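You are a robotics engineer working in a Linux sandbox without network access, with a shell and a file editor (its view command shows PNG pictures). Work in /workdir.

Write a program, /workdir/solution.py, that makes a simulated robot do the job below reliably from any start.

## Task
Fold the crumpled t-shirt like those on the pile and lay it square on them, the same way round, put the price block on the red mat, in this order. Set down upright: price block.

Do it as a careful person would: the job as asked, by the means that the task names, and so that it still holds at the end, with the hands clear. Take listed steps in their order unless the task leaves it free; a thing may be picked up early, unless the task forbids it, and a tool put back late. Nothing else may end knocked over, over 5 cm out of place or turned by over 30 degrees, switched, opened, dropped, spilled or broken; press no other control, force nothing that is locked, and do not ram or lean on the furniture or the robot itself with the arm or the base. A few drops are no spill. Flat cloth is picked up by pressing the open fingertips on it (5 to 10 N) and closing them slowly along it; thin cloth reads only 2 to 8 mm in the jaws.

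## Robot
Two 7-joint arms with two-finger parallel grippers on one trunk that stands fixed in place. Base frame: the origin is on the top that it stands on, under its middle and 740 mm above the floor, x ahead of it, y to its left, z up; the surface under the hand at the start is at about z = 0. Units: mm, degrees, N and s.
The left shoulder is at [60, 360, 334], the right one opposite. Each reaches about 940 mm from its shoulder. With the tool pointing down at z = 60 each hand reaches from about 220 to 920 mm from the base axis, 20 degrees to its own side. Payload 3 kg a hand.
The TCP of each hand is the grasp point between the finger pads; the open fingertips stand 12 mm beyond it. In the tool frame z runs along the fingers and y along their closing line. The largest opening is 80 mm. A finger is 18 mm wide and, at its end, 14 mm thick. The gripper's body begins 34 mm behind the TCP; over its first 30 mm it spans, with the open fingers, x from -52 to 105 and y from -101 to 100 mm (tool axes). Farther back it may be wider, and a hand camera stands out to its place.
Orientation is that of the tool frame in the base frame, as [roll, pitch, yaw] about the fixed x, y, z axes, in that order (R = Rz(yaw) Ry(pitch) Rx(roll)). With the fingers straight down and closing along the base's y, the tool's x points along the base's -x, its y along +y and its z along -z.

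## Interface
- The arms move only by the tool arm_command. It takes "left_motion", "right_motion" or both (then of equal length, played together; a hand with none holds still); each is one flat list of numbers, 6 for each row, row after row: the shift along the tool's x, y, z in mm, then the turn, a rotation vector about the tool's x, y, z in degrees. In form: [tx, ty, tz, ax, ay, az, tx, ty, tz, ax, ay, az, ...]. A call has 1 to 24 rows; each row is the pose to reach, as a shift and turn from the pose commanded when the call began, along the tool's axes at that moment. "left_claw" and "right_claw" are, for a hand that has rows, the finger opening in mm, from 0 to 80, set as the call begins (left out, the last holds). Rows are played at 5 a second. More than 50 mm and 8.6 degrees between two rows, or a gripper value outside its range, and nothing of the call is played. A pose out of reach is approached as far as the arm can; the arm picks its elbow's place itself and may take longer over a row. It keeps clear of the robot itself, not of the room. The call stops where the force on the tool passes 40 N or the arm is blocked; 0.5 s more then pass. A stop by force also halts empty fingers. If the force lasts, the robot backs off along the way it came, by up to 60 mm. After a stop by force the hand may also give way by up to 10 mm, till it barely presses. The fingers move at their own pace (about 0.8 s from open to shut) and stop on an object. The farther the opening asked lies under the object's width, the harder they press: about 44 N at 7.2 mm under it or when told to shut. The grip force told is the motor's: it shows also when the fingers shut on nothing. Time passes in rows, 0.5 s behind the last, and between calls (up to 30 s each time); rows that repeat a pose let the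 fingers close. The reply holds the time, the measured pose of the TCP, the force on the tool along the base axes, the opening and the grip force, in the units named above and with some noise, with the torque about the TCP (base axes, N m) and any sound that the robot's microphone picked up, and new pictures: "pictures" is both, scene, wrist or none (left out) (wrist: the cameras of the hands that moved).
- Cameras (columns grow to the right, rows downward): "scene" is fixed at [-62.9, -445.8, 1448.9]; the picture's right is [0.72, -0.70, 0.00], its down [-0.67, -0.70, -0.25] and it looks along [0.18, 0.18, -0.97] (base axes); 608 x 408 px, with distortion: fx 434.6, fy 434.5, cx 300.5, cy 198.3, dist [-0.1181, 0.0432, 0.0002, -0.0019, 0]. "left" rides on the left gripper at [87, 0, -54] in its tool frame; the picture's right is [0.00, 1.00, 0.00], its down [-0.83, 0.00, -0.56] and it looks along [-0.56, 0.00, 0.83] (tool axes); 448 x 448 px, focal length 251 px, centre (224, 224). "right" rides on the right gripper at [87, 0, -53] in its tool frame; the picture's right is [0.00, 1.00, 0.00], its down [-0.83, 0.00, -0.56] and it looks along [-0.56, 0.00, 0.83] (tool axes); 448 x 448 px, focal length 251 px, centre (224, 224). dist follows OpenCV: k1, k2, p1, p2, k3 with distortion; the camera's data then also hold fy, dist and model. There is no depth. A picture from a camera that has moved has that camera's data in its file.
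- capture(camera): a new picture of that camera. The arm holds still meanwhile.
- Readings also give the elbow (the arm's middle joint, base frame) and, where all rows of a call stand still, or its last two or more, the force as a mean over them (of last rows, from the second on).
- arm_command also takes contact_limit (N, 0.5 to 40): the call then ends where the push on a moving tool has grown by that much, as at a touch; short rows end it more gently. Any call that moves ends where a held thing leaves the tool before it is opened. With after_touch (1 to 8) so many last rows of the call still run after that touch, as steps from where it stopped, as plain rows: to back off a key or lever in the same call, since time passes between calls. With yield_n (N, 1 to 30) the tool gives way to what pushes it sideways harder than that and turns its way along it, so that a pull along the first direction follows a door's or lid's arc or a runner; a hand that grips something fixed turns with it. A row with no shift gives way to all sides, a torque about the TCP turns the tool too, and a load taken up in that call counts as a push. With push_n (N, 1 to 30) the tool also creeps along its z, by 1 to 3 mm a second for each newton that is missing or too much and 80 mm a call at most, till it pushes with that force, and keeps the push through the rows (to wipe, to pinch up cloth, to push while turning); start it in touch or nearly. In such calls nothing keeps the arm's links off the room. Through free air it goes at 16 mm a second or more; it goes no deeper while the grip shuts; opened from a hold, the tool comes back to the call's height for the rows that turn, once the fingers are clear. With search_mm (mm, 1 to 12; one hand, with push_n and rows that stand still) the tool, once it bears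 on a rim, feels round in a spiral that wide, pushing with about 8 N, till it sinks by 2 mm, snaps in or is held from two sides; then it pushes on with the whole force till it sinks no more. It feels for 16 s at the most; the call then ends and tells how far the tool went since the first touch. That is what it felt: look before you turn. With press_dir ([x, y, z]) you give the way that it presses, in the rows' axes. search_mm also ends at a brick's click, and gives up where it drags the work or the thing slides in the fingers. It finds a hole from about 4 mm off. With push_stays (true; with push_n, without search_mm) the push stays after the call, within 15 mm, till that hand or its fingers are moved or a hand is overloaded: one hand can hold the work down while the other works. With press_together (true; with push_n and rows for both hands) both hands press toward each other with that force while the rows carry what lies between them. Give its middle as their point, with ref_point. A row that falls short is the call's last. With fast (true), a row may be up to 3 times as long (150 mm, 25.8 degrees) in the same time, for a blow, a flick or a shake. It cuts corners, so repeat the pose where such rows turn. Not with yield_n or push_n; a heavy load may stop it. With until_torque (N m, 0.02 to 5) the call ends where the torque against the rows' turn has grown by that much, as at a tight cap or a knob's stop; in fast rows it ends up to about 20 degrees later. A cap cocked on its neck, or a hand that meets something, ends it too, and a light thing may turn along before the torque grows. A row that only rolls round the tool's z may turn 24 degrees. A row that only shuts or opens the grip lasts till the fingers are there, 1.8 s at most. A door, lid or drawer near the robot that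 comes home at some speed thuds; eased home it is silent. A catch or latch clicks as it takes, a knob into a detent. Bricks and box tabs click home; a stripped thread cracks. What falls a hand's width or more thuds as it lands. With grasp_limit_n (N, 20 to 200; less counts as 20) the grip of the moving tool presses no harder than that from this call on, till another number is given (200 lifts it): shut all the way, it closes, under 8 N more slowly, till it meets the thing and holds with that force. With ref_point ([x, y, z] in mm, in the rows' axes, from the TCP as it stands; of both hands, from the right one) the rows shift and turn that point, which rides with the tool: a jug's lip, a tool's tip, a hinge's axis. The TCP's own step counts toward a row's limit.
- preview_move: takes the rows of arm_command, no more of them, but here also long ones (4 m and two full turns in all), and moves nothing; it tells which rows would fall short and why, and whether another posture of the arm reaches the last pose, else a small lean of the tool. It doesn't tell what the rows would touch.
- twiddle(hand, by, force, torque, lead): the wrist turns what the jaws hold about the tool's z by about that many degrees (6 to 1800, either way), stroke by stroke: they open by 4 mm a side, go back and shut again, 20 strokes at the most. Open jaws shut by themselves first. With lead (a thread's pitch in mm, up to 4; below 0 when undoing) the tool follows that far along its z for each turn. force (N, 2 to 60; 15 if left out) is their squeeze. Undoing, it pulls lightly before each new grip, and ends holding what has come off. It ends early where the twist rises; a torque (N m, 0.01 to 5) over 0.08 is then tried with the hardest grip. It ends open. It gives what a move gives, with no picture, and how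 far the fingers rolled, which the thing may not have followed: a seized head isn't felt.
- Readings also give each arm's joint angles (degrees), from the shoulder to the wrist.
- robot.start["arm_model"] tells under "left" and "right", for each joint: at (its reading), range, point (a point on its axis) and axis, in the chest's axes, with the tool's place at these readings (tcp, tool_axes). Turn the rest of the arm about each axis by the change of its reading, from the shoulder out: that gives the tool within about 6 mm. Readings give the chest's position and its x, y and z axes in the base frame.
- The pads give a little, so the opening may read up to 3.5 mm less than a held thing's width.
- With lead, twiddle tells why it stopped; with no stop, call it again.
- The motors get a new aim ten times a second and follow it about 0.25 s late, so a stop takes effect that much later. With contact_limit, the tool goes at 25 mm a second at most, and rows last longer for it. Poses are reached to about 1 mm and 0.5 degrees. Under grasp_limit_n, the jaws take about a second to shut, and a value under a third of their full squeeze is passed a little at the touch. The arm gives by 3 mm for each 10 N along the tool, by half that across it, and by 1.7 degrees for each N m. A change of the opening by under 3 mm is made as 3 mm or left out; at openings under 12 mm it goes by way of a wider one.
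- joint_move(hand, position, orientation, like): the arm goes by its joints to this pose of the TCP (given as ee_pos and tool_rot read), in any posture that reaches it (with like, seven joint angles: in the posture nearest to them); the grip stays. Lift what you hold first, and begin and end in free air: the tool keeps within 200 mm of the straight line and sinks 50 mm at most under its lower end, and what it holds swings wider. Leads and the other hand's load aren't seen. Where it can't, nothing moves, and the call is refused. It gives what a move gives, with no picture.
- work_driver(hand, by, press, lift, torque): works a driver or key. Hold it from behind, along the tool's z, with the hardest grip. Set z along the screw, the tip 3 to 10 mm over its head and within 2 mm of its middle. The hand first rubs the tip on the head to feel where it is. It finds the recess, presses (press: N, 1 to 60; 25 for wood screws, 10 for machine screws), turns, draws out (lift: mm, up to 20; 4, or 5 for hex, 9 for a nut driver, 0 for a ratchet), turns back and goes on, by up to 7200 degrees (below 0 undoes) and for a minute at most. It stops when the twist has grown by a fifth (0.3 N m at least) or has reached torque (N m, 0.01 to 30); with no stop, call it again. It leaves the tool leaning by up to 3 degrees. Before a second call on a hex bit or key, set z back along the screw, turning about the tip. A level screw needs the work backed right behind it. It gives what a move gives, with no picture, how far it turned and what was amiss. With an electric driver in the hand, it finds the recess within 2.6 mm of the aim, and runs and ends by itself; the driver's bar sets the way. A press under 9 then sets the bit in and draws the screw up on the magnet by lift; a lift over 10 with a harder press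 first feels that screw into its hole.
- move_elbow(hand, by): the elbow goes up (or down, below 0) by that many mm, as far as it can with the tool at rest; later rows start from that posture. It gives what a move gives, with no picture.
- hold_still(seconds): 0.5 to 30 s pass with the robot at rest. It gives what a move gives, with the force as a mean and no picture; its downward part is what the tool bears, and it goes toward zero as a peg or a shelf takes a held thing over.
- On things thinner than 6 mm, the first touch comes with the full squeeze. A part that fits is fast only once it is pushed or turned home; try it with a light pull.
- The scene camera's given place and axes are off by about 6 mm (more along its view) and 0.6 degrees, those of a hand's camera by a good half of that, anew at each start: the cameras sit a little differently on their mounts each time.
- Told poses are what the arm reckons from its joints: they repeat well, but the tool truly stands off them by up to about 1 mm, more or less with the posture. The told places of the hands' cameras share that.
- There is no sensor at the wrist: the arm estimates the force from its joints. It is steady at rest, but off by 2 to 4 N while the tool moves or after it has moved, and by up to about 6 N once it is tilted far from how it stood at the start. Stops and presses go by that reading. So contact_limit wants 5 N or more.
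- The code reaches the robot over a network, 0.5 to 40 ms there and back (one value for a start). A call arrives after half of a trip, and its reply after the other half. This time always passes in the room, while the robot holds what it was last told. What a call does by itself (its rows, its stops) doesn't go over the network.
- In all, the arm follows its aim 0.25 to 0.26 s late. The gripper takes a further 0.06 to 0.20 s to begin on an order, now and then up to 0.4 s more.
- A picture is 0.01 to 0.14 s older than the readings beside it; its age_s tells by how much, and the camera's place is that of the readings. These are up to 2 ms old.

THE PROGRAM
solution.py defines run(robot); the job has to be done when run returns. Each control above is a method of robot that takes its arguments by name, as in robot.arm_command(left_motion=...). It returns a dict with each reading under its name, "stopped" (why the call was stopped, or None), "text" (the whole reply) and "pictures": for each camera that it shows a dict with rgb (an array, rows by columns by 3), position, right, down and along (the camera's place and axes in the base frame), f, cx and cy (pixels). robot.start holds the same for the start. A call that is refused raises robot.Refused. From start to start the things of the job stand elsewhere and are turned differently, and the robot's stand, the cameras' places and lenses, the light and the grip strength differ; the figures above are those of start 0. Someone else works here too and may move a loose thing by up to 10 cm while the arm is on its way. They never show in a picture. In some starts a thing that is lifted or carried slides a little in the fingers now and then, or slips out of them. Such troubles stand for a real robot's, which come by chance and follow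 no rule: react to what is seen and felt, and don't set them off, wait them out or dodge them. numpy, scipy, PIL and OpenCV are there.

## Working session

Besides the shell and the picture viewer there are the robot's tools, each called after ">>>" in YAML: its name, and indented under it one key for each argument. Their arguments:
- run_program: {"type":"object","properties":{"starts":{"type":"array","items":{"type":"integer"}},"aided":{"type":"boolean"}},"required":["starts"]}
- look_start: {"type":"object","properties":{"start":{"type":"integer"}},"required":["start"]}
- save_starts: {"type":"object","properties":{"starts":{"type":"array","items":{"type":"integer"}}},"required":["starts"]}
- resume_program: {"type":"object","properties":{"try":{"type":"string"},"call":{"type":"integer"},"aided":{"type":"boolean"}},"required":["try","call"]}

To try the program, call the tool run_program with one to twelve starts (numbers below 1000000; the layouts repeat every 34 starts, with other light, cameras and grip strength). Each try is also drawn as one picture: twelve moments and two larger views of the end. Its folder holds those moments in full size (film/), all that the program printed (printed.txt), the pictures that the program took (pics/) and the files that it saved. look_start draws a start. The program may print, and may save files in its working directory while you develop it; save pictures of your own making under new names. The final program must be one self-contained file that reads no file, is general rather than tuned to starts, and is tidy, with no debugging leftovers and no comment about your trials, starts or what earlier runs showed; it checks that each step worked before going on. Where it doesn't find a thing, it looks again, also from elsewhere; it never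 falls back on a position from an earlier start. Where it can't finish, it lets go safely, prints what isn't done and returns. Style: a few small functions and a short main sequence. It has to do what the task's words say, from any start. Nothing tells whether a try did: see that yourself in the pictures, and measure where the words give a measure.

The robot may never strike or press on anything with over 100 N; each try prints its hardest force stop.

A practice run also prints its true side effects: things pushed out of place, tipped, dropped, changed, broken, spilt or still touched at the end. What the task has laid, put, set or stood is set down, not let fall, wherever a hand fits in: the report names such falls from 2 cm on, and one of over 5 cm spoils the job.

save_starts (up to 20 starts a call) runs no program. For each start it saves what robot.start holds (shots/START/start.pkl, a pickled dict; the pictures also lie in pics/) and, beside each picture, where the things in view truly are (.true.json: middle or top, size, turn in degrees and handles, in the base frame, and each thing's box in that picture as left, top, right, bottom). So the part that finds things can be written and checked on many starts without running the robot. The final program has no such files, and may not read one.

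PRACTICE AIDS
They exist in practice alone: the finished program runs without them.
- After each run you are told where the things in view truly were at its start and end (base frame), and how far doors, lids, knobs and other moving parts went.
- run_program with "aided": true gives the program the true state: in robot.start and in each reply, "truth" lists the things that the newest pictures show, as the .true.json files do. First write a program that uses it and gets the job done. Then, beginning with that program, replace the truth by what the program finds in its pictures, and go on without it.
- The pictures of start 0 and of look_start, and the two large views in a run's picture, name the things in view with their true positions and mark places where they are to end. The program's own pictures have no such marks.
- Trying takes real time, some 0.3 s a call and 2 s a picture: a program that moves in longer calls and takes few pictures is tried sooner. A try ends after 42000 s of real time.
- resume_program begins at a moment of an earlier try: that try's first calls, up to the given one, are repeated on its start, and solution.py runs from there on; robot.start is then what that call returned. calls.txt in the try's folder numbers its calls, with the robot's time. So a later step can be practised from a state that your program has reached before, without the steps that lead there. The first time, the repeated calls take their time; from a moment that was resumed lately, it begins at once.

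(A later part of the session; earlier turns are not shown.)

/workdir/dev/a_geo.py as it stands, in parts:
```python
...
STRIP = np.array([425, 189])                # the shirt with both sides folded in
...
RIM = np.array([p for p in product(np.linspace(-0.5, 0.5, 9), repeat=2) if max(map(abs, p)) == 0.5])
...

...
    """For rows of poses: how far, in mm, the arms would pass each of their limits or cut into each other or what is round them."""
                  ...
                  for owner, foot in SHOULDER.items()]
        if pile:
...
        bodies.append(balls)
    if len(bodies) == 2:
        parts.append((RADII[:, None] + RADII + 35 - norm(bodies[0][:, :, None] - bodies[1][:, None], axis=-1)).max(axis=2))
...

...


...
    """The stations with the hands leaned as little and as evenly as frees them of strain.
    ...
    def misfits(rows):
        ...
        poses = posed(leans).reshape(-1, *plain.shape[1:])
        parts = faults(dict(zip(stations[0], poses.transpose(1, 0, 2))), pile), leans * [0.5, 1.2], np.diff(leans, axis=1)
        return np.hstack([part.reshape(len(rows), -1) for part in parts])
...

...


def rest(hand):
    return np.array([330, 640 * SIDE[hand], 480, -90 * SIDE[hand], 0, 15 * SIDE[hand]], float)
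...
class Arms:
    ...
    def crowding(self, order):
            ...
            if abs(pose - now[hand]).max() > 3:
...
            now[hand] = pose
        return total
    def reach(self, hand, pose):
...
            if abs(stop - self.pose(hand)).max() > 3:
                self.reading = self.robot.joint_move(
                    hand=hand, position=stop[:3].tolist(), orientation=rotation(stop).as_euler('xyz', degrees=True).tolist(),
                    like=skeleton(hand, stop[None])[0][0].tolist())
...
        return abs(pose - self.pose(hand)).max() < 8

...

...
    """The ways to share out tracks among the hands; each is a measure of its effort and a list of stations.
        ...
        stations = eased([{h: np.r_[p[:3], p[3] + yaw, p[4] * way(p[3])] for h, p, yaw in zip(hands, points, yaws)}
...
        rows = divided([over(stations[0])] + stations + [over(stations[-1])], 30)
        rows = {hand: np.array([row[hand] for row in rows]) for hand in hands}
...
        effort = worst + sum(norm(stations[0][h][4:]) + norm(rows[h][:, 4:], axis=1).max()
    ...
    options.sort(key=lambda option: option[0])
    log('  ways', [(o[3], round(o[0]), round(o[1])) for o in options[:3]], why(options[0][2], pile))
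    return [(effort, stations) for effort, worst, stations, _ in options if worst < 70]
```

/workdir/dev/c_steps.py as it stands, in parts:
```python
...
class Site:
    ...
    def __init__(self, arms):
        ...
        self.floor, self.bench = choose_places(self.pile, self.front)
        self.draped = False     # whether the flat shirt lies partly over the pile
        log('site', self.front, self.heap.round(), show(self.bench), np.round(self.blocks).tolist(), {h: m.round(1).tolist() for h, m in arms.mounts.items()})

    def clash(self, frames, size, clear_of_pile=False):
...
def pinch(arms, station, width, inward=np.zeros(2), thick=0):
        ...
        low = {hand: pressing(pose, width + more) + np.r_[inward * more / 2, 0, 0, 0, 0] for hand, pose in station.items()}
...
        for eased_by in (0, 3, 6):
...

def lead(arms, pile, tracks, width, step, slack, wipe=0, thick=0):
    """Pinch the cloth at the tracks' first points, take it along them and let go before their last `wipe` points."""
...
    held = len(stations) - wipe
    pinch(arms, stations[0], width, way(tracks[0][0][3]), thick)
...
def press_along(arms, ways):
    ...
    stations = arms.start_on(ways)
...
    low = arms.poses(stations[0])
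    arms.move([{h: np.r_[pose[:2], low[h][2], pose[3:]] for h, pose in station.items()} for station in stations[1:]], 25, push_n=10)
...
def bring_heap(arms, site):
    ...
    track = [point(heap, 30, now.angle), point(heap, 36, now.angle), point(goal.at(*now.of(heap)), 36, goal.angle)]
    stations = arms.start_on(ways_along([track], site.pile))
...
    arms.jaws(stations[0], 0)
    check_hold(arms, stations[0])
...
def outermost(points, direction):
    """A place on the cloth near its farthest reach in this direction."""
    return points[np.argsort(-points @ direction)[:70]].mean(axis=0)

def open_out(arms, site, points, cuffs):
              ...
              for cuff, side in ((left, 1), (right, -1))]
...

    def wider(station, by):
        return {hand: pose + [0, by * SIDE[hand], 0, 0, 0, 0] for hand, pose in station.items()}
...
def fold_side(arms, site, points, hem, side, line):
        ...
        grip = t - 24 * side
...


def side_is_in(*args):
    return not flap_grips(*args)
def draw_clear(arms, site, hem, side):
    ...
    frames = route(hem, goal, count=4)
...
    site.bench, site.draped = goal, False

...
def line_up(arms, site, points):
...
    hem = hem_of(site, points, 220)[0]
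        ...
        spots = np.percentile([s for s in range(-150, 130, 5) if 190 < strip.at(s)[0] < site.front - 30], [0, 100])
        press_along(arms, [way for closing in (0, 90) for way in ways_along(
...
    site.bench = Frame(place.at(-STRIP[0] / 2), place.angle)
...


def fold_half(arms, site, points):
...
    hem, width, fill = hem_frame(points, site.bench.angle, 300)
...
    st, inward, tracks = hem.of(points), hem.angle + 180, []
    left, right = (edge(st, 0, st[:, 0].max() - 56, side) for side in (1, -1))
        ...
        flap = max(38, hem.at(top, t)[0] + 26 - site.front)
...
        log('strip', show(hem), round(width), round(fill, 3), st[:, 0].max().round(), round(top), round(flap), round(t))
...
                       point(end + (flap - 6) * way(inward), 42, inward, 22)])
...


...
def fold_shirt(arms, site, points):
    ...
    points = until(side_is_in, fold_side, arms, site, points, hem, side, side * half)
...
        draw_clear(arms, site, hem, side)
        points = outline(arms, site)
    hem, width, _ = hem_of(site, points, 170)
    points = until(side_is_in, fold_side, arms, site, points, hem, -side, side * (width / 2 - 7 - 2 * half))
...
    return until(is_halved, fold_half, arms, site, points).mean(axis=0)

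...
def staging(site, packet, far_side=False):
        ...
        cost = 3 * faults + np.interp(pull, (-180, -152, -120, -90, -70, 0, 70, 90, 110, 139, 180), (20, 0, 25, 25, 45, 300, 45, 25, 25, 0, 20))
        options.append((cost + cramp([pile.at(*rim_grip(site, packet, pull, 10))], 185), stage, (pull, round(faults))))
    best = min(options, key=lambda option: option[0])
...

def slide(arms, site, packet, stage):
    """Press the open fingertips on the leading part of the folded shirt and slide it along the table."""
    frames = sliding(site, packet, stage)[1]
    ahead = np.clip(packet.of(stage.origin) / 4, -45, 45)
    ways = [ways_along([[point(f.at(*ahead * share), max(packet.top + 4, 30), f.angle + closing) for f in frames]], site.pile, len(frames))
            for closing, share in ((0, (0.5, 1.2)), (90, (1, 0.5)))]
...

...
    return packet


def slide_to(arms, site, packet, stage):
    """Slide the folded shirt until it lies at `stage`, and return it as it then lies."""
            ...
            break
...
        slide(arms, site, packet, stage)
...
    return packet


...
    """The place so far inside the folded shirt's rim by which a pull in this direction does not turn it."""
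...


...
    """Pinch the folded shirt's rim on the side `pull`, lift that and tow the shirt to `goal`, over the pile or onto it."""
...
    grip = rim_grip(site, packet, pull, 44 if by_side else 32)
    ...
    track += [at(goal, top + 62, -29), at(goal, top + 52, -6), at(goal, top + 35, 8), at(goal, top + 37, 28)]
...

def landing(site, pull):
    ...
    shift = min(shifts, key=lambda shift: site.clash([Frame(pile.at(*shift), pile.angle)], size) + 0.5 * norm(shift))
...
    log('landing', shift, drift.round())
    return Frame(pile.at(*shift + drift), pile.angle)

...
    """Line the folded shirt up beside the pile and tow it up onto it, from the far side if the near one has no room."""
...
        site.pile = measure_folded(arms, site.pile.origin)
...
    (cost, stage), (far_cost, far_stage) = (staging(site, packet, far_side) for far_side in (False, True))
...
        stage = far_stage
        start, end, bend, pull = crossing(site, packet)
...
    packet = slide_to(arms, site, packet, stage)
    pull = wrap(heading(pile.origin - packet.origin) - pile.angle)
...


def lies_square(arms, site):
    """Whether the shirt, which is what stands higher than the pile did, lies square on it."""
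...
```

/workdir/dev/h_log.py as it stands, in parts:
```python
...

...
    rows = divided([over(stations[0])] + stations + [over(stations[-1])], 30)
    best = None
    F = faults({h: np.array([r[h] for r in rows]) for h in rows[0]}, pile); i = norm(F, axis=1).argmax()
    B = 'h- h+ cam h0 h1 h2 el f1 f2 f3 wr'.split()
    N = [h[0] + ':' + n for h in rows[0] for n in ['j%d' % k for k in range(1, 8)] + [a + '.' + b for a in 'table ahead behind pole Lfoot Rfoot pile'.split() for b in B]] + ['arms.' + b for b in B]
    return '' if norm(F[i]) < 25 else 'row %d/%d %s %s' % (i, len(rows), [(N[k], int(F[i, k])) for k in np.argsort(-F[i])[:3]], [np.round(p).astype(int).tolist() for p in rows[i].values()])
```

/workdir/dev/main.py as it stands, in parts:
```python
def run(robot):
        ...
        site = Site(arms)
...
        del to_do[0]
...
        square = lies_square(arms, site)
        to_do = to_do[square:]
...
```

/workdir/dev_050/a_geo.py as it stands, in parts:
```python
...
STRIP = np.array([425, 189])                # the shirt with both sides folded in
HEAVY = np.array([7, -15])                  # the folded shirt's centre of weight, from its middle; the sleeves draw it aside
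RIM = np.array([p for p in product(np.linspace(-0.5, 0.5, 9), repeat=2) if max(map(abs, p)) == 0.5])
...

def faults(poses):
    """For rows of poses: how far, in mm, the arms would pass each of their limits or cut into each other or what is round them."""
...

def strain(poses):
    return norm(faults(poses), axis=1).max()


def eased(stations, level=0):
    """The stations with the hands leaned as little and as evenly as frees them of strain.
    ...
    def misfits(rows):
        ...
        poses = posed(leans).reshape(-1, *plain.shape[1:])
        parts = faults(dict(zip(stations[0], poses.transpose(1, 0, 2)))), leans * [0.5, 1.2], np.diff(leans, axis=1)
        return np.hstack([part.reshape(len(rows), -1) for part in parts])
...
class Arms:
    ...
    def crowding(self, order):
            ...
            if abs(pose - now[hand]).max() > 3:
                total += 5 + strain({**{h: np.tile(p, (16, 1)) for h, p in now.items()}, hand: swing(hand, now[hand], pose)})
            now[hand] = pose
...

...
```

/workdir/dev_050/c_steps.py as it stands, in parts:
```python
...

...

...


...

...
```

```bash
cd /workdir; rm -rf dev_050; cp -r dev dev_050; cat > tmp/e1.py <<'EOF'
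exec(open('tmp/sub.py').read())
# --- the pile as an obstacle
sub(A,'''def faults(poses):''','''def faults(poses, pile=None):''')
sub(A,'''        bodies.append(balls)
''','''        if pile:
            parts.append(3 * (RADII + 10 - norm(np.maximum([pile.gap(balls[..., :2]), balls[..., 2] - pile.top - 9], 0), axis=0)))
        bodies.append(balls)
''')
sub(A,'''def strain(poses):
    return norm(faults(poses), axis=1).max()''','''def strain(poses, pile=None):
    return norm(faults(poses, pile), axis=1).max()''')
sub(A,'def eased(stations, level=0):','def eased(stations, level=0, pile=None):')
sub(A,"faults(dict(zip(stations[0], poses.transpose(1, 0, 2))))","faults(dict(zip(stations[0], poses.transpose(1, 0, 2))), pile)")
sub(A,'def ways_along(tracks, level=1):','def ways_along(tracks, pile, level=1):')
sub(A,"for points in zip(*tracks)], level)","for points in zip(*tracks)], level, pile)")
sub(A,"worst = strain(rows)","worst = strain(rows, pile)")
sub(A,"why(options[0][2]))","why(options[0][2], pile))")
sub(H,"def why(stations):","def why(stations, pile):")
sub(H,"for h in rows[0]}); i =","for h in rows[0]}, pile); i =")
sub(H,"'table ahead behind pole Lfoot Rfoot'","'table ahead behind pole Lfoot Rfoot pile'")
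# --- arcs
sub(A,'''def rest(hand):''','''def stops(hand, start, goal):
    """The poses that take a hand to the goal. An arc that is wide, or bulges toward a wall ahead, is cut into smaller ones."""
    arc = swing(hand, start, goal)
    fronts = (skeleton(hand, arc)[1][..., 0] + RADII).max(axis=1)
    bulge = fronts - max(fronts[0], fronts[-1], AHEAD - 50)
    if bulge.max() < 12 and norm(arc[8, :2] - (start[:2] + goal[:2]) / 2) < 180 or norm(start[:2] - goal[:2]) < 120:
        return [goal]
    middle = leaned({hand: arc[8] - [max(bulge[8], 0), 0, 0, 0, 0, 0]})[hand]
    return stops(hand, start, middle) + stops(hand, middle, goal)


def rest(hand):''')
sub(A,'''        """Go to the pose by the joints, round a wide arc in two parts; tell whether the hand got there."""
        arc = swing(hand, self.pose(hand), pose)
        wide = norm(arc[8, :2] - (arc[0, :2] + pose[:2]) / 2) > 180
        for stop in [leaned({hand: arc[8]})[hand], pose] if wide else [pose]:
''','''        """Go to the pose by the joints; tell whether the hand got there."""
        for stop in stops(hand, self.pose(hand), pose):
''')
sub(A,'''                    like=skeleton(hand, stop[None])[0][0].tolist())
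''','''                    like=skeleton(hand, stop[None])[0][0].tolist())
                if 'force' in (self.reading['stopped'] or ''):
                    raise Failed('the %s arm has met something' % hand)
''')
sub(A,'''                total += 5 + strain({**{h: np.tile(p, (16, 1)) for h, p in now.items()}, hand: swing(hand, now[hand], pose)})
''','''                legs = [now[hand], *stops(hand, now[hand], pose)]
                arc = np.vstack([swing(hand, *leg) for leg in zip(legs, legs[1:])])
                total += 5 + strain({**{h: np.tile(p, (len(arc), 1)) for h, p in now.items()}, hand: arc})
''')
sub(A,"HEAVY = np.array([7, -15])                  # the folded shirt's centre of weight, from its middle; the sleeves draw it aside",
      "HEAVY = np.array([-7, -22])                 # the folded shirt's centre of weight, from its middle, with its left side folded first")
# --- steps
sub(C,"arms.move([raised(low, by) for by in (50, 20, 5, 4, 3, 2, 1, 0)], 30, claw=width + more)",
      "arms.move([raised(low, by) for by in (50, 38, 27, 16, 6, 4, 3, 2, 1, 0)], 30, claw=width + more)")
sub(C,"def lead(arms, tracks, width,","def lead(arms, pile, tracks, width,")
sub(C,"    stations = arms.start_on(ways_along(tracks))\n    held =","    stations = arms.start_on(ways_along(tracks, pile))\n    held =")
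sub(C,"""    arms.move([raised(stations[0], 20), stations[0]], 30, claw=80)
    arms.play(stations[:1] * 8, push_n=10)
""","""    arms.move([raised(stations[0], by) for by in (40, 28, 17, 8, 0)], 30, claw=80)
    arms.play(stations[:1] * 9, push_n=10)
""")
sub(C,"ways_along([track]))","ways_along([track], site.pile))")
sub(C,"    arms.move(stations[:1], 30, claw=80)\n","    arms.move([raised(stations[0], by) for by in (40, 25, 12, 0)], 30, claw=80)\n")
sub(C,"[:150]].mean","[:70]].mean")
sub(C,"    stations = arms.start_on(ways_along(tracks))\n\n    def wider","    stations = arms.start_on(ways_along(tracks, site.pile))\n\n    def wider")
sub(C,"    stations = arms.start_on(ways_along(tracks))\n    pinch(arms, stations[0], 40","    stations = arms.start_on(ways_along(tracks, site.pile))\n    pinch(arms, stations[0], 40")
s=open(C).read()
a=s.index("        start, end = hem.at(s, grip), hem.at(s, line - side"); b=s.index("def side_is_in")
s=s[:a]+'''        short = 12 if s < FLAT[0] / 2 else 26 + 12 * VARIANT[0]
        start, end = hem.at(s, grip), hem.at(s, line - side * max(abs(grip - line) - short, 12))
        log('  grip', s, round(grip), round(line), short)
        tracks.append([point(hem.at(s, grip + 18 * side), 21, inward)] + turn_over(start, end, inward, (18, 28), 0.75 * abs(grip - line)))
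    lead(arms, site.pile, tracks, 36, 30, slack=24)


'''+s[b:]
a=s.index("    press_along(arms, [way for closing in (0, 90) for way in ways_along(\n        [[point(f.at(s, 22"); b=s.index("    site.bench, site.draped = goal, False")
s=s[:a]+"    press_along(arms, ways_along([[point(f.at(s, 50 * side), 22, f.angle) for f in frames] for s in (115, 370)], site.pile, len(frames)))\n"+s[b:]
open(C,'w').write(s)
sub(C,"[[point(f.at(s), 20, f.angle + closing) for f in frames] for s in spots], len(frames))])","[[point(f.at(s), 24, f.angle + closing) for f in frames] for s in spots], site.pile, len(frames))])")
sub(C,'''    """Fold the collar end over, so that the shoulders come to lie on the hem."""
    hem, width, fill = hem_frame(points, site.bench.angle, 300)
''','''    """Fold the collar end over, so that the shoulders come to lie on the hem. A hem too near the robot is first drawn away from it."""
    hem, width, fill = hem_frame(points, site.bench.angle, 300)
    draw = max(0, 215 - hem.origin[0]) * (abs(wrap(hem.angle)) < 25)
''')
sub(C,'''        start, end = hem.at(top - flap, t), hem.at(flap + 6, 1.04 * half)
''','''        grip, start, end = hem.at(top - flap, t), hem.at(top - flap + draw, t), hem.at(flap + 6 + draw, 1.04 * half)
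''')
sub(C,'''        tracks.append([point(start - 25 * way(inward), 21, inward, 3), point(start, 24, inward)]
                      + turn_over(start, end, inward, (24, 34), 135) + [point(end + (flap - 6) * way(inward), 42, inward, 22)])
    lead(arms, tracks, 50, 35, slack=12, wipe=1)
''','''        lifted = [point(grip, 24, inward)] + [point(xy, 40, inward) for xy in (grip, start) if draw]
        tracks.append([point(grip - 25 * way(inward), 21, inward, 3), *lifted, *turn_over(start, end, inward, (lifted[-1][2], 34), 135),
                       point(end + (flap - 6) * way(inward), 42, inward, 22)])
    lead(arms, site.pile, tracks, 50, 35, slack=12, wipe=1)
''')
sub(C,'''    if site.draped:
        draw_clear(arms, site, hem, side)
        points = outline(arms, site)
''','''    site.heavy, beside_pile = HEAVY * [1, side], site.draped
    if beside_pile:
        draw_clear(arms, site, hem, side)
        points = outline(arms, site)
''')
sub(C,'''    bench = site.bench
    line_up(arms, site, points)
    if norm(bench.origin - site.bench.origin) > 40:
        points = outline(arms, site)
''','''    if not beside_pile:
        points = line_up(arms, site, points)
''')
sub(C,'''    """Slide the strip, by both hands, to where it can be folded in half."""''','''    """Slide the strip, by both hands, to where it can be folded in half. Returns its outline."""''')
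sub(C,'''    site.bench = Frame(place.at(-STRIP[0] / 2), place.angle)
''','''    site.bench = Frame(place.at(-STRIP[0] / 2), place.angle)
    return points if place is strip else outline(arms, site)
''')
sub(C,"packet.top - 1, f.angle + closing) for f in frames]], len(frames))","max(packet.top + 4, 30), f.angle + closing) for f in frames]], site.pile, len(frames))")
sub(C,'''        slide(arms, site, packet, stage)
        packet = measure_folded(arms, stage.origin, site.pile)
''','''        site.shirt = stage.origin
        slide(arms, site, packet, stage)
        packet = measure_packet(arms, site)
''')
sub(C,'''def slide_to(''','''def measure_packet(arms, site):
    """Measure the folded shirt, which has to lie whole on the table."""
    packet = measure_folded(arms, site.shirt, site.pile)
    site.shirt = packet.origin
    if abs(packet.size - site.pile.size).max() > 60:
        raise Failed('the shirt has not kept its shape')
    return packet


def slide_to(''')
sub(C,'''def rim_grip(packet, pull, inside):''','''def rim_grip(site, packet, pull, inside):''')
sub(C,"    return HEAVY + way(pull) * ((packet.size / 2 - inside - HEAVY * np.sign(way(pull))) / abs(way(pull))).min()",
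      "    return site.heavy + way(pull) * ((packet.size / 2 - inside - site.heavy * np.sign(way(pull))) / abs(way(pull))).min()")
s=open(C).read().replace("rim_grip(packet,","rim_grip(site, packet,"); open(C,'w').write(s)
sub(C,"def tow(arms, pile, packet, goal, pull, bend=None):","def tow(arms, site, packet, goal, pull, bend=None):")
sub(C,"    by_side, out = rim_grip(site, packet, pull, 32)[0] > -45, way(pull)","    pile, by_side, out = site.pile, rim_grip(site, packet, pull, 32)[0] > -45, way(pull)")
sub(C,"    lead(arms, [track], width, 30, slack=18, wipe=1, thick=5.5 if by_side else 3)","    lead(arms, pile, [track], width, 30, slack=18, wipe=1, thick=5.5 if by_side else 3)\n    site.shirt = goal.origin")
sub(C,"    drift = 3 * way(pull + 90)\n","    drift = 3 * way(pull + 90) + site.heavy * [0, 0.25] + 10 * way(pull) * (abs(pull) < 110)\n")
s=open(C).read()
a=s.index("def stack(arms"); b=s.index("def lies_square")
s=s[:a]+'''def stack(arms, site):
    """Line the folded shirt up beside the pile and tow it up onto it, from the far side if the near one has no room."""
    if site.pile.gap(site.shirt) > 200:
        site.pile = measure_folded(arms, site.pile.origin)
    pile, packet = site.pile, measure_packet(arms, site)
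    (cost, stage), (far_cost, far_stage) = (staging(site, packet, far_side) for far_side in (False, True))
    if cost > far_cost + 65 and abs(pile.origin[1]) > max(350, abs(packet.origin[1])):
        stage = far_stage
        start, end, bend, pull = crossing(site, packet)
        tow(arms, site, slide_to(arms, site, packet, start), end, pull, bend)
        packet = measure_packet(arms, site)
    packet = slide_to(arms, site, packet, stage)
    pull = wrap(heading(pile.origin - packet.origin) - pile.angle)
    tow(arms, site, packet, landing(site, pull), pull)


'''+s[b:]
open(C,'w').write(s)
sub(M,'''        place = fold_shirt(arms, site, spread_shirt(arms, site))
        del to_do[0]
        stack(arms, site, place)
''','''        site.shirt = fold_shirt(arms, site, spread_shirt(arms, site))
        del to_do[0]
        retried(arms, stack, site)
''')
EOF
python3 tmp/e1.py && sh dev/mk.sh dev/main.py && grep -n "site.heap\|^folded\|measure_folded(arms, site.pile" dev/c_steps.py; grep -h "^folded" runs/050_start{104,108,112,125,114}/log.txt | head -30
```

```text
224:    points, lobes = heap_lobes(arms, site.heap)
239:    site.heap = goal.at(*now.of(heap))
240:    return [goal.at(0, side * norm(cuffs[0] - cuffs[1]) / 2) - site.heap for side in (1, -1)]
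329:    points = until(hem_shows, open_out, arms, site, np.array([site.heap]), cuffs)
544:        site.pile = measure_folded(arms, site.pile.origin)
folded [ 62. 572.] 167.5 225x185 top 34
folded [ 63. 572.] 167.3 225x185 top 34
folded [ 244. -110.] -100.2 228x203 top 26
folded [349. 219.] -99.5 229x205 top 22
folded [132. 905.] -92.1 237x201 top 24
folded [-126.  903.] 168.7 232x203 top 24
folded [ 52. 576.] 171.9 239x226 top 60
folded [ 245. -488.] 4.8 224x192 top 34
folded [ 245. -488.] 3.6 223x190 top 34
folded [497.  -6.] 2.0 226x212 top 22
folded [ 537. -231.] 4.2 222x215 top 22
folded [ 247. -484.] 12.7 229x210 top 62
folded [249. 130.] 168.7 225x184 top 33
folded [246. 135.] 171.7 223x185 top 36
folded [ 210. -124.] 144.0 223x202 top 24
folded [ 162. -160.] 170.0 224x204 top 22
folded [237. 128.] 169.5 225x214 top 58
folded [217. 135.] 159.9 224x183 top 34
folded [216. 135.] 160.1 224x183 top 34
folded [ 217. -132.] 142.3 212x204 top 26
folded [ 153. -165.] 157.4 219x198 top 22
folded [214. 133.] 159.3 224x215 top 62
folded [275. 149.] 172.9 224x184 top 34
folded [274. 150.] 172.4 224x183 top 36
folded [ 208. -149.] 142.7 195x218 top 32
folded [ 163. -157.] 172.3 196x221 top 28
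folded [266. 155.] 177.4 231x220 top 62
```

```bash
cd /workdir; cat > tmp/e2.py <<'EOF'
exec(open('tmp/sub.py').read())
sub(C,'''    if site.pile.gap(site.shirt) > 200:
        site.pile = measure_folded(arms, site.pile.origin)
''','')
sub(M,"        retried(arms, stack, site)\n","        site.pile = measure_folded(arms, site.pile.origin)\n        retried(arms, stack, site)\n")
sub(C,"        self.draped = False     # whether the flat shirt lies partly over the pile\n",
"""        self.draped = False     # whether the flat shirt lies partly over the pile
        self.shirt = self.heavy = None      # once it is folded: the shirt's middle, and its centre of weight from there
""")
k='tmp/k9.py'
s=open(k).read()
a=s.index('def why('); b=s.index('show=lambda')
s=s[:a]+"exec('def why'+open('dev/h_log.py').read().split('def why')[1])\n"+s[b:]
s=s.replace("def ways_along(tracks,level=1):\n    w=_wa(tracks,level)","def ways_along(tracks,pile,level=1):\n    w=_wa(tracks,pile,level)")
s=s.replace("def lead(arms,tracks,*a,**k): ways_along(tracks)","def lead(arms,pile,tracks,*a,**k): ways_along(tracks,pile)\noutline=lambda *a:0")
s=s.replace("    go('line',line_up,site,pts(b,poly(0,0),F)); b=site.bench","    site.heavy=HEAVY*[1,side]\n    if L['kind']!='C': go('line',line_up,site,pts(b,poly(0,0),F)); b=site.bench")
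s=s.replace("state=[P,fold(b.at(100),b.angle+180)]","state=[fold(b.at(100+max(0,215-b.origin[0])*(abs(b.angle)<25)),b.angle+180)]; site.shirt=state[0].origin")
s=s.replace("go('tow',stack,site,0)","go('tow',stack,site)")
s=s.replace("out.append('j2 %d gap %d'%(","out.append('lean %d j2 %d gap %d'%(max(norm(p[4:]) for r in st for p in r.values()),")
open(k,'w').write(s)
EOF
python3 tmp/e2.py; sh dev/mk.sh dev/main.py; time python3 tmp/k9.py fslht 9 10 12 23 25 2>&1 | cut -c1-420
```

```text
9 flat e/w 94 31 row 4/57 [('r:j4', 30), ('r:table.cam', 4), ('l:pile.cam', 0)] [[301, -85, 20, -90, 0, 5], [301, -373, 20, 90, 0, 20]] | lean 28 j2 -32 gap 11
9 side1  grip 42 -139 -86 12 |  grip 326 -173 -86 38 | e/w 42 5 | lean 13 j2 3 gap 81
9 line e/w 63 24 | lean 10 j2 5 gap 16
9 side2  grip 42 137 86 12 |  grip 326 172 86 38 | e/w 47 14 | lean 9 j2 4 gap 0
9 half strip [105, -190] 0 188 0.989 422.0 417 38 78 | strip [105, -190] 0 188 0.989 422.0 419 38 -78 | e/w 88 28 row 27/35 [('r:j4', 26), ('arms.h2', 6), ('l:pile.cam', 5)] [[259, -109, 34, -90, -2, -6], [259, -271, 34, 90, -14, -11]] | lean 34 j2 -17 gap 114
9 tow stage False [127, -184] 158 28 ((-87.5), 0) | stage True [127, -184] 158 28 ((-87.5), 0) | e/w 42 30 row 10/17 [('l:pole.f2', 29), ('l:pole.f1', 2), ('l:pole.f3', 2)] [[107, -173, 37, -112, 0, 0]] | lean 0 j2 7 gap 47 | e/w 29 9 | lean 15 j2 11 gap 50 | landing [0 0] [ 3. -4.] | draw -87 [ -4. -49.] 62 | e/w 28 5 | lean 18 j2 -19 gap 10
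10 flat e/w 92 25 row 50/54 [('l:j4', 19), ('r:j4', 14), ('arms.h2', 7)] [[124, 128, 94, -90, 1, 20], [116, -171, 52, 90, -16, -27]] | lean 31 j2 -30 gap 10
10 side1  grip 42 -139 -86 12 |  grip 326 -173 -86 38 | e/w 42 5 | lean 13 j2 3 gap 126
10 line e/w 62 21 | lean 10 j2 5 gap 43
10 side2  grip 42 137 86 12 |  grip 326 172 86 38 | e/w 44 11 | lean 9 j2 5 gap 2
10 half strip [105, -177] 0 188 0.989 426.0 417 38 78 | strip [105, -177] 0 188 0.989 426.0 419 38 -78 | e/w 79 21 | lean 34 j2 -17 gap 91
10 tow stage False [167, -149] 170 25 ((-97.5), 0) | stage True [-69, 173] 170 22 ((-177.5), 1) | e/w 18 5 | lean 2 j2 7 gap 85 | e/w 16 1 | lean 6 j2 8 gap 93 | landing [0 0] [ 2. -5.] | draw -98 [-16. -49.] 62 | e/w 27 11 | lean 9 j2 -5 gap 7
12 flat e/w 89 25 row 49/53 [('l:j4', 18), ('r:j4', 14), ('arms.h2', 7)] [[124, 128, 94, -90, 1, 20], [116, -171, 52, 90, -16, -27]] | lean 29 j2 -29 gap 11
12 side1  grip 42 -139 -86 12 |  grip 326 -173 -86 38 | e/w 42 5 | lean 13 j2 3 gap 147
12 line e/w 59 18 | lean 10 j2 6 gap 70
12 side2  grip 42 137 86 12 |  grip 326 172 86 38 | e/w 42 12 | lean 9 j2 3 gap 4
12 half strip [105, -151] 0 188 0.989 426.0 417 38 78 | strip [105, -151] 0 188 0.989 426.0 419 38 -78 | e/w 73 16 | lean 33 j2 -16 gap 78
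12 tow stage False [174, -128] 173 25 ((-102.5), 0) | stage True [174, -128] 173 25 ((-102.5), 0) | e/w 16 2 | lean 5 j2 8 gap 88 | e/w 17 2 | lean 7 j2 8 gap 95 | landing [0 0] [ 1. -5.] | draw -102 [-23. -49.] 63 | e/w 20 7 | lean 6 j2 -3 gap 3
23 flat e/w 93 25 row 50/54 [('l:j4', 19), ('r:j4', 14), ('arms.h2', 7)] [[124, 128, 94, -90, 1, 20], [116, -171, 52, 90, -16, -27]] | lean 32 j2 -30 gap 14
23 side1  grip 42 -139 -86 12 |  grip 326 -173 -86 38 | e/w 42 5 | lean 13 j2 3 gap 125
23 line e/w 63 22 | lean 10 j2 5 gap 53
23 side2  grip 42 137 86 12 |  grip 326 172 86 38 | e/w 35 2 | lean 9 j2 4 gap 1
23 half strip [105, -182] 0 188 0.989 426.0 417 38 78 | strip [105, -182] 0 188 0.989 426.0 419 38 -78 | e/w 79 19 | lean 35 j2 -17 gap 138
23 tow stage False [152, -146] 160 37 ((-82.5), 1) | stage True [303, 418] 160 25 ((92.5), 0) | e/w 34 5 | lean 24 j2 -12 gap 130 | e/w 19 2 | lean 11 j2 9 gap 89 | landing [0 0] [ 4. -4.] | draw -82 [ 2. -49.] 62 | e/w 29 12 | lean 10 j2 -6 gap 6
25 flat e/w 91 25 row 50/54 [('l:j4', 18), ('r:j4', 14), ('arms.h2', 7)] [[124, 128, 94, -90, 1, 20], [116, -171, 52, 90, -16, -27]] | lean 31 j2 -30 gap 14
25 side1  grip 42 -139 -86 12 |  grip 326 -173 -86 38 | e/w 42 5 | lean 13 j2 3 gap 108
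25 line e/w 58 20 | lean 10 j2 6 gap 32
25 side2  grip 42 137 86 12 |  grip 326 172 86 38 | e/w 43 12 | lean 9 j2 6 gap 3
25 half strip [105, -167] 0 188 0.989 426.0 417 38 78 | strip [105, -167] 0 188 0.989 426.0 419 38 -78 | e/w 77 19 | lean 34 j2 -16 gap 142
25 tow stage False [203, -152] -170 25 ((-97.5), 0) | stage True [203, -152] -170 25 ((-97.5), 0) | e/w 12 0 | lean 0 j2 9 gap 115 | e/w 11 0 | lean 0 j2 8 gap 115 | landing [0 0] [ 2. -5.] | draw -98 [-16. -49.] 62 | e/w 23 7 | lean 10 j2 -4 gap 8
real	0m36.972s
user	1m3.199s
sys	0m1.143s
```

>>> run_program:
  starts: [111,112,114,125,59,104,109,119,133,107,105,108]
  aided: true

```text
start 111: the program ran to its end; ended at 505 s after 257 calls; force stops 0; side effects: none; picture: runs/051_start111/film.png
truly, at the start (base frame, mm): yellow t-shirt middle [288.0, -385.0, 28.0], its own corners (two of the hem, then the upper outer ends) [[343.0, -421.0, 2.0], [342.0, -329.0, 2.0], [321.0, -294.0, 1.0], [306.0, -477.0, 1.0]], the middle of its top edge [199.0, -336.0, 2.0], 21% lying open; price block middle [453.0, 296.0, 17.0], turned 5.0 degrees; red mat top [425.0, 125.0, 3.0], turned 90.0 degrees
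truly, at the end (base frame, mm): yellow t-shirt middle [224.0, 70.0, 46.0], its own corners (two of the hem, then the upper outer ends) [[224.0, 174.0, 67.0], [268.0, 138.0, 57.0], [126.0, 136.0, 51.0], [164.0, 56.0, 61.0]], the middle of its top edge [263.0, 151.0, 85.0], 19% lying open; price block middle [425.0, 125.0, 20.0], turned -90.0 degrees; red mat top [425.0, 125.0, 3.0], turned 90.0 degrees
Not done: the shirt lies on the pile, but not quite square.

start 112: the program ran to its end; ended at 347 s after 178 calls; force stops 0; side effects: none; picture: runs/051_start112/film.png
truly, at the start (base frame, mm): yellow t-shirt middle [282.0, -309.0, 28.0], its own corners (two of the hem, then the upper outer ends) [[341.0, -338.0, 2.0], [328.0, -247.0, 2.0], [303.0, -215.0, 1.0], [310.0, -398.0, 1.0]], the middle of its top edge [188.0, -271.0, 2.0], 21% lying open; price block middle [416.0, 347.0, 17.0], turned -55.0 degrees; red mat top [425.0, 225.0, 3.0], turned 90.0 degrees
truly, at the end (base frame, mm): yellow t-shirt middle [261.0, 131.0, 55.0], its own corners (two of the hem, then the upper outer ends) [[164.0, 112.0, 51.0], [180.0, 176.0, 51.0], [308.0, 174.0, 53.0], [226.0, 84.0, 56.0]], the middle of its top edge [160.0, 171.0, 43.0], 26% lying open; price block middle [424.0, 227.0, 20.0], turned 90.0 degrees; red mat top [425.0, 225.0, 3.0], turned 90.0 degrees
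Done.

start 114: the program ran to its end; ended at 340 s after 172 calls; force stops 0; side effects: none; picture: runs/051_start114/film.png
truly, at the start (base frame, mm): yellow t-shirt middle [315.0, -203.0, 28.0], its own corners (two of the hem, then the upper outer ends) [[366.0, -245.0, 2.0], [375.0, -153.0, 2.0], [358.0, -116.0, 1.0], [322.0, -296.0, 1.0]], the middle of its top edge [232.0, -144.0, 2.0], 20% lying open; price block middle [436.0, 358.0, 17.0], turned -60.0 degrees; red mat top [425.0, 225.0, 3.0], turned 90.0 degrees; folded yellow t-shirt middle [273.0, 151.0, 31.0], turned 83.0 degrees; folded yellow t-shirt middle [263.0, 155.0, 10.0], turned 80.0 degrees
truly, at the end (base frame, mm): yellow t-shirt middle [275.0, 140.0, 55.0], its own corners (two of the hem, then the upper outer ends) [[179.0, 86.0, 51.0], [193.0, 170.0, 60.0], [302.0, 221.0, 61.0], [289.0, 75.0, 51.0]], the middle of its top edge [165.0, 153.0, 60.0], 26% lying open; price block middle [427.0, 225.0, 20.0], turned -105.0 degrees; red mat top [425.0, 225.0, 3.0], turned 90.0 degrees
Done.

start 125: the program ran to its end; ended at 344 s after 177 calls; force stops 0; side effects: none; picture: runs/051_start125/film.png
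truly, at the start (base frame, mm): yellow t-shirt middle [302.0, -274.0, 28.0], its own corners (two of the hem, then the upper outer ends) [[367.0, -275.0, 2.0], [317.0, -199.0, 2.0], [280.0, -180.0, 1.0], [366.0, -342.0, 1.0]], the middle of its top edge [200.0, -281.0, 2.0], 21% lying open; price block middle [456.0, 343.0, 17.0], turned 89.0 degrees; red mat top [425.0, 225.0, 3.0], turned 90.0 degrees; folded yellow t-shirt middle [219.0, 135.0, 31.0], turned 70.0 degrees; folded yellow t-shirt middle [209.0, 132.0, 10.0], turned 67.0 degrees
truly, at the end (base frame, mm): yellow t-shirt middle [227.0, 117.0, 51.0], its own corners (two of the hem, then the upper outer ends) [[128.0, 110.0, 52.0], [163.0, 176.0, 50.0], [279.0, 157.0, 50.0], [177.0, 56.0, 39.0]], the middle of its top edge [123.0, 167.0, 43.0], 27% lying open; price block middle [423.0, 239.0, 20.0], turned 90.0 degrees; red mat top [425.0, 225.0, 3.0], turned 90.0 degrees
Not done: the shirt lies on the pile, but not quite square.

start 59: the program ran to its end; ended at 335 s after 175 calls; force stops 0; side effects: none; picture: runs/051_start59/film.png
truly, at the start (base frame, mm): yellow t-shirt middle [299.0, -268.0, 28.0], its own corners (two of the hem, then the upper outer ends) [[362.0, -285.0, 2.0], [333.0, -198.0, 2.0], [302.0, -171.0, 1.0], [344.0, -350.0, 1.0]], the middle of its top edge [199.0, -248.0, 2.0], 20% lying open; price block middle [368.0, 365.0, 17.0], turned -135.0 degrees; red mat top [425.0, 225.0, 3.0], turned 90.0 degrees; folded yellow t-shirt middle [210.0, 140.0, 31.0], turned 102.0 degrees
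truly, at the end (base frame, mm): yellow t-shirt middle [221.0, 138.0, 55.0], its own corners (two of the hem, then the upper outer ends) [[142.0, 77.0, 51.0], [136.0, 142.0, 50.0], [200.0, 155.0, 48.0], [246.0, 83.0, 60.0]], the middle of its top edge [117.0, 111.0, 45.0], 27% lying open; price block middle [426.0, 226.0, 20.0], turned -105.0 degrees; red mat top [425.0, 225.0, 3.0], turned 90.0 degrees
Done.

start 104: the program ran to its end; ended at 373 s after 195 calls; force stops 0; side effects: none; picture: runs/051_start104/film.png
truly, at the start (base frame, mm): yellow t-shirt middle [143.0, 95.0, 28.0], its own corners (two of the hem, then the upper outer ends) [[208.0, 103.0, 2.0], [148.0, 172.0, 2.0], [109.0, 186.0, 1.0], [215.0, 36.0, 1.0]], the middle of its top edge [43.0, 75.0, 2.0], 21% lying open; price block middle [382.0, 768.0, 17.0], turned 27.0 degrees; red mat top [375.0, 575.0, 3.0], turned 90.0 degrees
truly, at the end (base frame, mm): yellow t-shirt middle [72.0, 580.0, 54.0], its own corners (two of the hem, then the upper outer ends) [[-14.0, 581.0, 51.0], [10.0, 651.0, 51.0], [60.0, 671.0, 57.0], [63.0, 481.0, 54.0]], the middle of its top edge [-44.0, 598.0, 43.0], 29% lying open; price block middle [376.0, 574.0, 20.0], turned 90.0 degrees; red mat top [375.0, 575.0, 3.0], turned 90.0 degrees
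Done.

start 109: the program ran to its end; ended at 366 s after 193 calls; force stops 0; side effects: none; picture: runs/051_start109/film.png
truly, at the start (base frame, mm): yellow t-shirt middle [161.0, 88.0, 28.0], its own corners (two of the hem, then the upper outer ends) [[226.0, 78.0, 2.0], [187.0, 161.0, 2.0], [154.0, 184.0, 1.0], [215.0, 12.0, 1.0]], the middle of its top edge [60.0, 97.0, 2.0], 20% lying open; price block middle [374.0, 684.0, 17.0], turned -89.0 degrees; red mat top [375.0, 575.0, 3.0], turned 90.0 degrees; folded yellow t-shirt middle [145.0, 568.0, 31.0], turned 72.0 degrees; folded yellow t-shirt middle [136.0, 566.0, 10.0], turned 70.0 degrees
truly, at the end (base frame, mm): yellow t-shirt middle [154.0, 569.0, 53.0], its own corners (two of the hem, then the upper outer ends) [[65.0, 585.0, 51.0], [93.0, 652.0, 50.0], [139.0, 618.0, 46.0], [160.0, 514.0, 54.0]], the middle of its top edge [45.0, 591.0, 43.0], 29% lying open; price block middle [378.0, 574.0, 20.0], turned -89.0 degrees; red mat top [375.0, 575.0, 3.0], turned 90.0 degrees
Done.

start 119: the program ran to its end; ended at 368 s after 192 calls; force stops 0; side effects: none; picture: runs/051_start119/film.png
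truly, at the start (base frame, mm): yellow t-shirt middle [267.0, 122.0, 28.0], its own corners (two of the hem, then the upper outer ends) [[332.0, 115.0, 2.0], [288.0, 196.0, 2.0], [253.0, 217.0, 1.0], [324.0, 48.0, 1.0]], the middle of its top edge [165.0, 124.0, 2.0], 20% lying open; price block middle [326.0, 787.0, 17.0], turned 147.0 degrees; red mat top [375.0, 575.0, 3.0], turned 90.0 degrees; folded yellow t-shirt middle [177.0, 593.0, 31.0], turned 58.0 degrees; folded yellow t-shirt middle [168.0, 590.0, 10.0], turned 55.0 degrees
truly, at the end (base frame, mm): yellow t-shirt middle [192.0, 601.0, 52.0], its own corners (two of the hem, then the upper outer ends) [[107.0, 635.0, 51.0], [152.0, 689.0, 50.0], [222.0, 716.0, 21.0], [152.0, 516.0, 53.0]], the middle of its top edge [94.0, 653.0, 43.0], 29% lying open; price block middle [375.0, 574.0, 20.0], turned 90.0 degrees; red mat top [375.0, 575.0, 3.0], turned 90.0 degrees
Done.

start 133: the program ran to its end; ended at 389 s after 203 calls; force stops 0; side effects: none; picture: runs/051_start133/film.png
truly, at the start (base frame, mm): yellow t-shirt middle [182.0, 112.0, 28.0], its own corners (two of the hem, then the upper outer ends) [[242.0, 85.0, 2.0], [225.0, 176.0, 2.0], [199.0, 207.0, 1.0], [215.0, 24.0, 1.0]], the middle of its top edge [86.0, 145.0, 2.0], 20% lying open; price block middle [352.0, 732.0, 17.0], turned -16.0 degrees; red mat top [375.0, 575.0, 3.0], turned 90.0 degrees; folded yellow t-shirt middle [68.0, 590.0, 31.0], turned 103.0 degrees
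truly, at the end (base frame, mm): yellow t-shirt middle [73.0, 592.0, 53.0], its own corners (two of the hem, then the upper outer ends) [[-20.0, 538.0, 55.0], [-18.0, 633.0, 52.0], [54.0, 700.0, 42.0], [120.0, 531.0, 55.0]], the middle of its top edge [-29.0, 551.0, 57.0], 29% lying open; price block middle [375.0, 575.0, 20.0], turned -90.0 degrees; red mat top [375.0, 575.0, 3.0], turned 90.0 degrees
Done.

start 107: the program ran to its end; ended at 338 s after 190 calls; force stops 0; side effects: none; picture: runs/051_start107/film.png
truly, at the start (base frame, mm): yellow t-shirt middle [196.0, 23.0, 28.0], its own corners (two of the hem, then the upper outer ends) [[261.0, 25.0, 2.0], [208.0, 99.0, 2.0], [171.0, 116.0, 1.0], [262.0, -42.0, 1.0]], the middle of its top edge [94.0, 13.0, 2.0], 20% lying open; price block middle [390.0, 743.0, 17.0], turned -70.0 degrees; red mat top [375.0, 575.0, 3.0], turned 90.0 degrees; folded yellow t-shirt middle [158.0, 601.0, 31.0], turned 113.0 degrees; folded yellow t-shirt middle [150.0, 594.0, 10.0], turned 110.0 degrees
truly, at the end (base frame, mm): yellow t-shirt middle [180.0, 617.0, 54.0], its own corners (two of the hem, then the upper outer ends) [[102.0, 540.0, 50.0], [88.0, 620.0, 55.0], [155.0, 591.0, 47.0], [260.0, 572.0, 60.0]], the middle of its top edge [100.0, 548.0, 52.0], 26% lying open; price block middle [375.0, 574.0, 20.0], turned -91.0 degrees; red mat top [375.0, 575.0, 3.0], turned 90.0 degrees
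Done.

start 105: the program ran to its end; ended at 296 s after 165 calls; force stops 0; side effects: none; picture: runs/051_start105/film.png
truly, at the start (base frame, mm): yellow t-shirt middle [166.0, -113.0, 28.0], its own corners (two of the hem, then the upper outer ends) [[109.0, -80.0, 2.0], [114.0, -171.0, 2.0], [137.0, -206.0, 1.0], [145.0, -22.0, 1.0]], the middle of its top edge [256.0, -159.0, 2.0], 20% lying open; price block middle [132.0, -719.0, 17.0], turned -151.0 degrees; red mat top [25.0, -575.0, 3.0], turned -90.0 degrees; folded yellow t-shirt middle [318.0, -515.0, 31.0], turned -109.0 degrees
truly, at the end (base frame, mm): yellow t-shirt middle [310.0, -509.0, 55.0], its own corners (two of the hem, then the upper outer ends) [[404.0, -506.0, 51.0], [374.0, -550.0, 53.0], [311.0, -597.0, 57.0], [348.0, -452.0, 53.0]], the middle of its top edge [407.0, -552.0, 43.0], 27% lying open; price block middle [24.0, -575.0, 20.0], turned -90.0 degrees; red mat top [25.0, -575.0, 3.0], turned -90.0 degrees
Done.

start 108: the program ran to its end; ended at 268 s after 152 calls; force stops 0; side effects: none; picture: runs/051_start108/film.png
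truly, at the start (base frame, mm): yellow t-shirt middle [210.0, -62.0, 28.0], its own corners (two of the hem, then the upper outer ends) [[150.0, -35.0, 2.0], [165.0, -126.0, 2.0], [191.0, -157.0, 1.0], [179.0, 26.0, 1.0]], the middle of its top edge [305.0, -98.0, 2.0], 21% lying open; price block middle [93.0, -698.0, 17.0], turned -29.0 degrees; red mat top [25.0, -575.0, 3.0], turned -90.0 degrees; folded yellow t-shirt middle [248.0, -493.0, 31.0], turned -85.0 degrees; folded yellow t-shirt middle [253.0, -481.0, 10.0], turned -88.0 degrees
truly, at the end (base frame, mm): yellow t-shirt middle [246.0, -500.0, 54.0], its own corners (two of the hem, then the upper outer ends) [[338.0, -447.0, 52.0], [328.0, -528.0, 51.0], [275.0, -599.0, 50.0], [273.0, -427.0, 51.0]], the middle of its top edge [357.0, -491.0, 43.0], 28% lying open; price block middle [25.0, -589.0, 20.0], turned -90.0 degrees; red mat top [25.0, -575.0, 3.0], turned -90.0 degrees
Done.
```

```bash
cd /workdir; python3 tmp/neck.py 051 | cut -c1-200; python3 tmp/fin.py 051; for d in runs/051*; do echo "${d#runs/051_start}: $(grep -E '^(  grip|strip|FAILED|NOT DONE|square|draw|landing)' $d/log.txt | sed -E 's/strip \[[^]]*\] //' | tr -s ' ' | tr '\n' ';' | cut -c1-420)"; done
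```

```text
051 104 flat -3 strip -4 F(102,11)227x191 F(100,5)228x194 F(102,9)236x187 F(105,5)230x190 P(109,-1)230x206
051 105 flat -2 strip -2 F(93,-15)214x188 F(97,-4)217x191 P(98,-5)215x196
051 107 flat -8 strip -22 F(87,28)216x190 F(89,22)216x192 P(72,27)240x195
051 108 flat -2 strip -4 F(101,2)228x195 F(102,3)226x200 P(111,-11)227x206
051 109 flat 4 strip -2 F(96,19)225x187 F(97,21)229x187 F(102,17)233x189 F(102,14)230x189 P(102,7)228x198
051 111 flat -4 strip 31 F(-21,-78)208x184 F(-31,-83)206x185 F(-36,-84)204x187 F(-32,-86)205x188 P(-9,-68)219x269
051 112 flat 21 strip 11 F(95,-24)213x179 F(95,-24)221x182 P(94,-22)220x192
051 114 flat 4 strip 12 F(68,-13)202x175 F(71,-16)211x176 P(99,-4)213x197
051 119 flat 0 strip -7 F(44,17)212x199 F(95,28)232x199 F(100,15)234x205 F(101,18)232x205 P(102,-6)228x216
051 125 flat 10 strip 3 F(99,-7)220x186 F(98,-8)226x187 P(100,3)226x221
051 133 flat -8 strip -13 F(97,29)223x199 F(98,27)225x201 F(101,28)226x200 F(106,18)229x210 F(103,20)234x213 P(105,15)226x216
051 59 flat -1 strip -4 F(99,-1)210x186 F(101,0)216x188 P(97,8)221x199
104:  grip 42 136 86 12; grip 326 178 86 38; grip 42 -102 -47 12; grip 326 -149 -47 38;77.5 193 0.97 446.0 428 38 77;77.5 193 0.97 446.0 431 38 -69;draw -152 [-82. -62.] 54;landing [ 0 -2] [-2. -8.];draw 132 [-83. 62.] 63;square [-107. -105.] [106. 87.];
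105:  grip 42 136 85 12; grip 326 163 85 38; grip 42 -100 -49 12; grip 326 -142 -49 38;180.5 192 0.982 440.0 426 38 74;180.5 192 0.982 440.0 414 38 -82;landing [0 0] [ 3. -7.];draw -113 [-19. -52.] 66;square [-103. -94.] [96. 94.];
107:  grip 42 139 86 12; grip 320 189 86 38; grip 42 -102 -45 12; grip 326 -162 -45 38;79.5 191 0.948 452.0 430 38 78;79.5 191 0.948 452.0 435 38 -71;landing [-4 0] [ 5. -15.];draw -78 [ -1. -52.] 63;square [-125. -103.] [92. 87.];FAILED move_block the block is not in the jaws;
108:  grip 42 139 88 12; grip 326 169 88 38; grip 42 -102 -55 12; grip 326 -154 -55 38;181.5 190 0.982 440.0 425 38 76;181.5 190 0.982 440.0 415 38 -74;landing [ 14 -14] [ 2. -8.];draw -142 [-66. -68.] 66;square [ -98. -105.] [110. 88.];
109:  grip 42 135 86 12; grip 326 181 86 26; grip 42 -104 -49 12; grip 320 -167 -49 26;79.0 189 0.971 445.0 430 38 72;79.0 189 0.971 445.0 427 38 -72;draw -152 [-82. -62.] 55;landing [0 0] [-2. -8.];draw 137 [-83. 49.] 62;square [-106. -102.] [104. 84.];
111:  grip 42 -129 -85 12; grip 326 -178 -85 26; grip 42 110 43 12; grip 296 212 43 26;-3.5 178 0.938 437.0 392 38 84;-3.5 178 0.938 437.0 375 38 -60;FAILED fold_half it is not in the jaws;NOT DONE fold_half;-3.5 181 0.934 433.0 371 38 79;-3.5 181 0.934 433.0 364 38 -65;FAILED fold_half it is not in the jaws;NOT DONE fold_half;-4.0 180 0.93 429.0 356 38 78;-4.0 180 0.93 429.0 335 38 -66;NOT DONE fold_half;21.5 218 0.708 2
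112:  grip 42 -133 -85 12; grip 326 -165 -85 26; grip 42 108 44 12; grip 326 199 44 26;0.0 186 0.978 438.0 435 38 65;0.0 186 0.978 438.0 413 38 -81;landing [0 0] [ 2. -5.];draw -98 [-16. -47.] 62;square [-105. -96.] [101. 85.];
114:  grip 42 -130 -84 12; grip 308 -182 -84 26; grip 42 108 42 12; grip 326 194 42 26;-0.5 181 0.956 438.0 430 38 75;-0.5 181 0.956 438.0 422 38 -69;landing [0 0] [-0. -5.];draw -108 [-29. -44.] 64;square [-104. -87.] [97. 92.];
119:  grip 42 140 85 12; grip 326 165 85 38; grip 42 -102 -47 12; grip 314 -172 -47 38;79.0 192 0.971 445.0 428 38 72;79.0 192 0.971 445.0 424 38 -78;draw -152 [-84. -63.] 54;landing [0 0] [-1. -8.];draw 153 [-84. 18.] 54;square [-110. -111.] [102. 86.];
125:  grip 42 -128 -85 12; grip 326 -165 -85 26; grip 42 108 43 12; grip 314 200 43 26;1.0 185 0.967 436.0 432 44 64;1.0 185 0.967 436.0 417 38 -80;landing [0 0] [ 4. -4.];draw -83 [ 2. -49.] 62;square [-108. -96.] [105. 96.];
133:  grip 42 140 86 12; grip 326 172 86 26; grip 42 -97 -50 12; grip 326 -177 -50 26;81.0 191 0.966 451.0 433 38 75;81.0 191 0.966 451.0 434 38 -75;draw -152 [-80. -61.] 54;landing [0 0] [-3. -7.];draw 118 [-57. 74.] 54;square [-102. -106.] [104. 95.];
59:  grip 42 -126 -85 12; grip 326 -161 -85 38; grip 42 103 49 12; grip 326 188 49 38;0.5 187 0.98 438.0 425 38 69;0.5 187 0.98 438.0 422 38 -77;landing [0 0] [-0. -5.];draw -107 [-29. -50.] 64;square [-106. -96.] [99. 95.];
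```

View /workdir/tmp/v.jpg

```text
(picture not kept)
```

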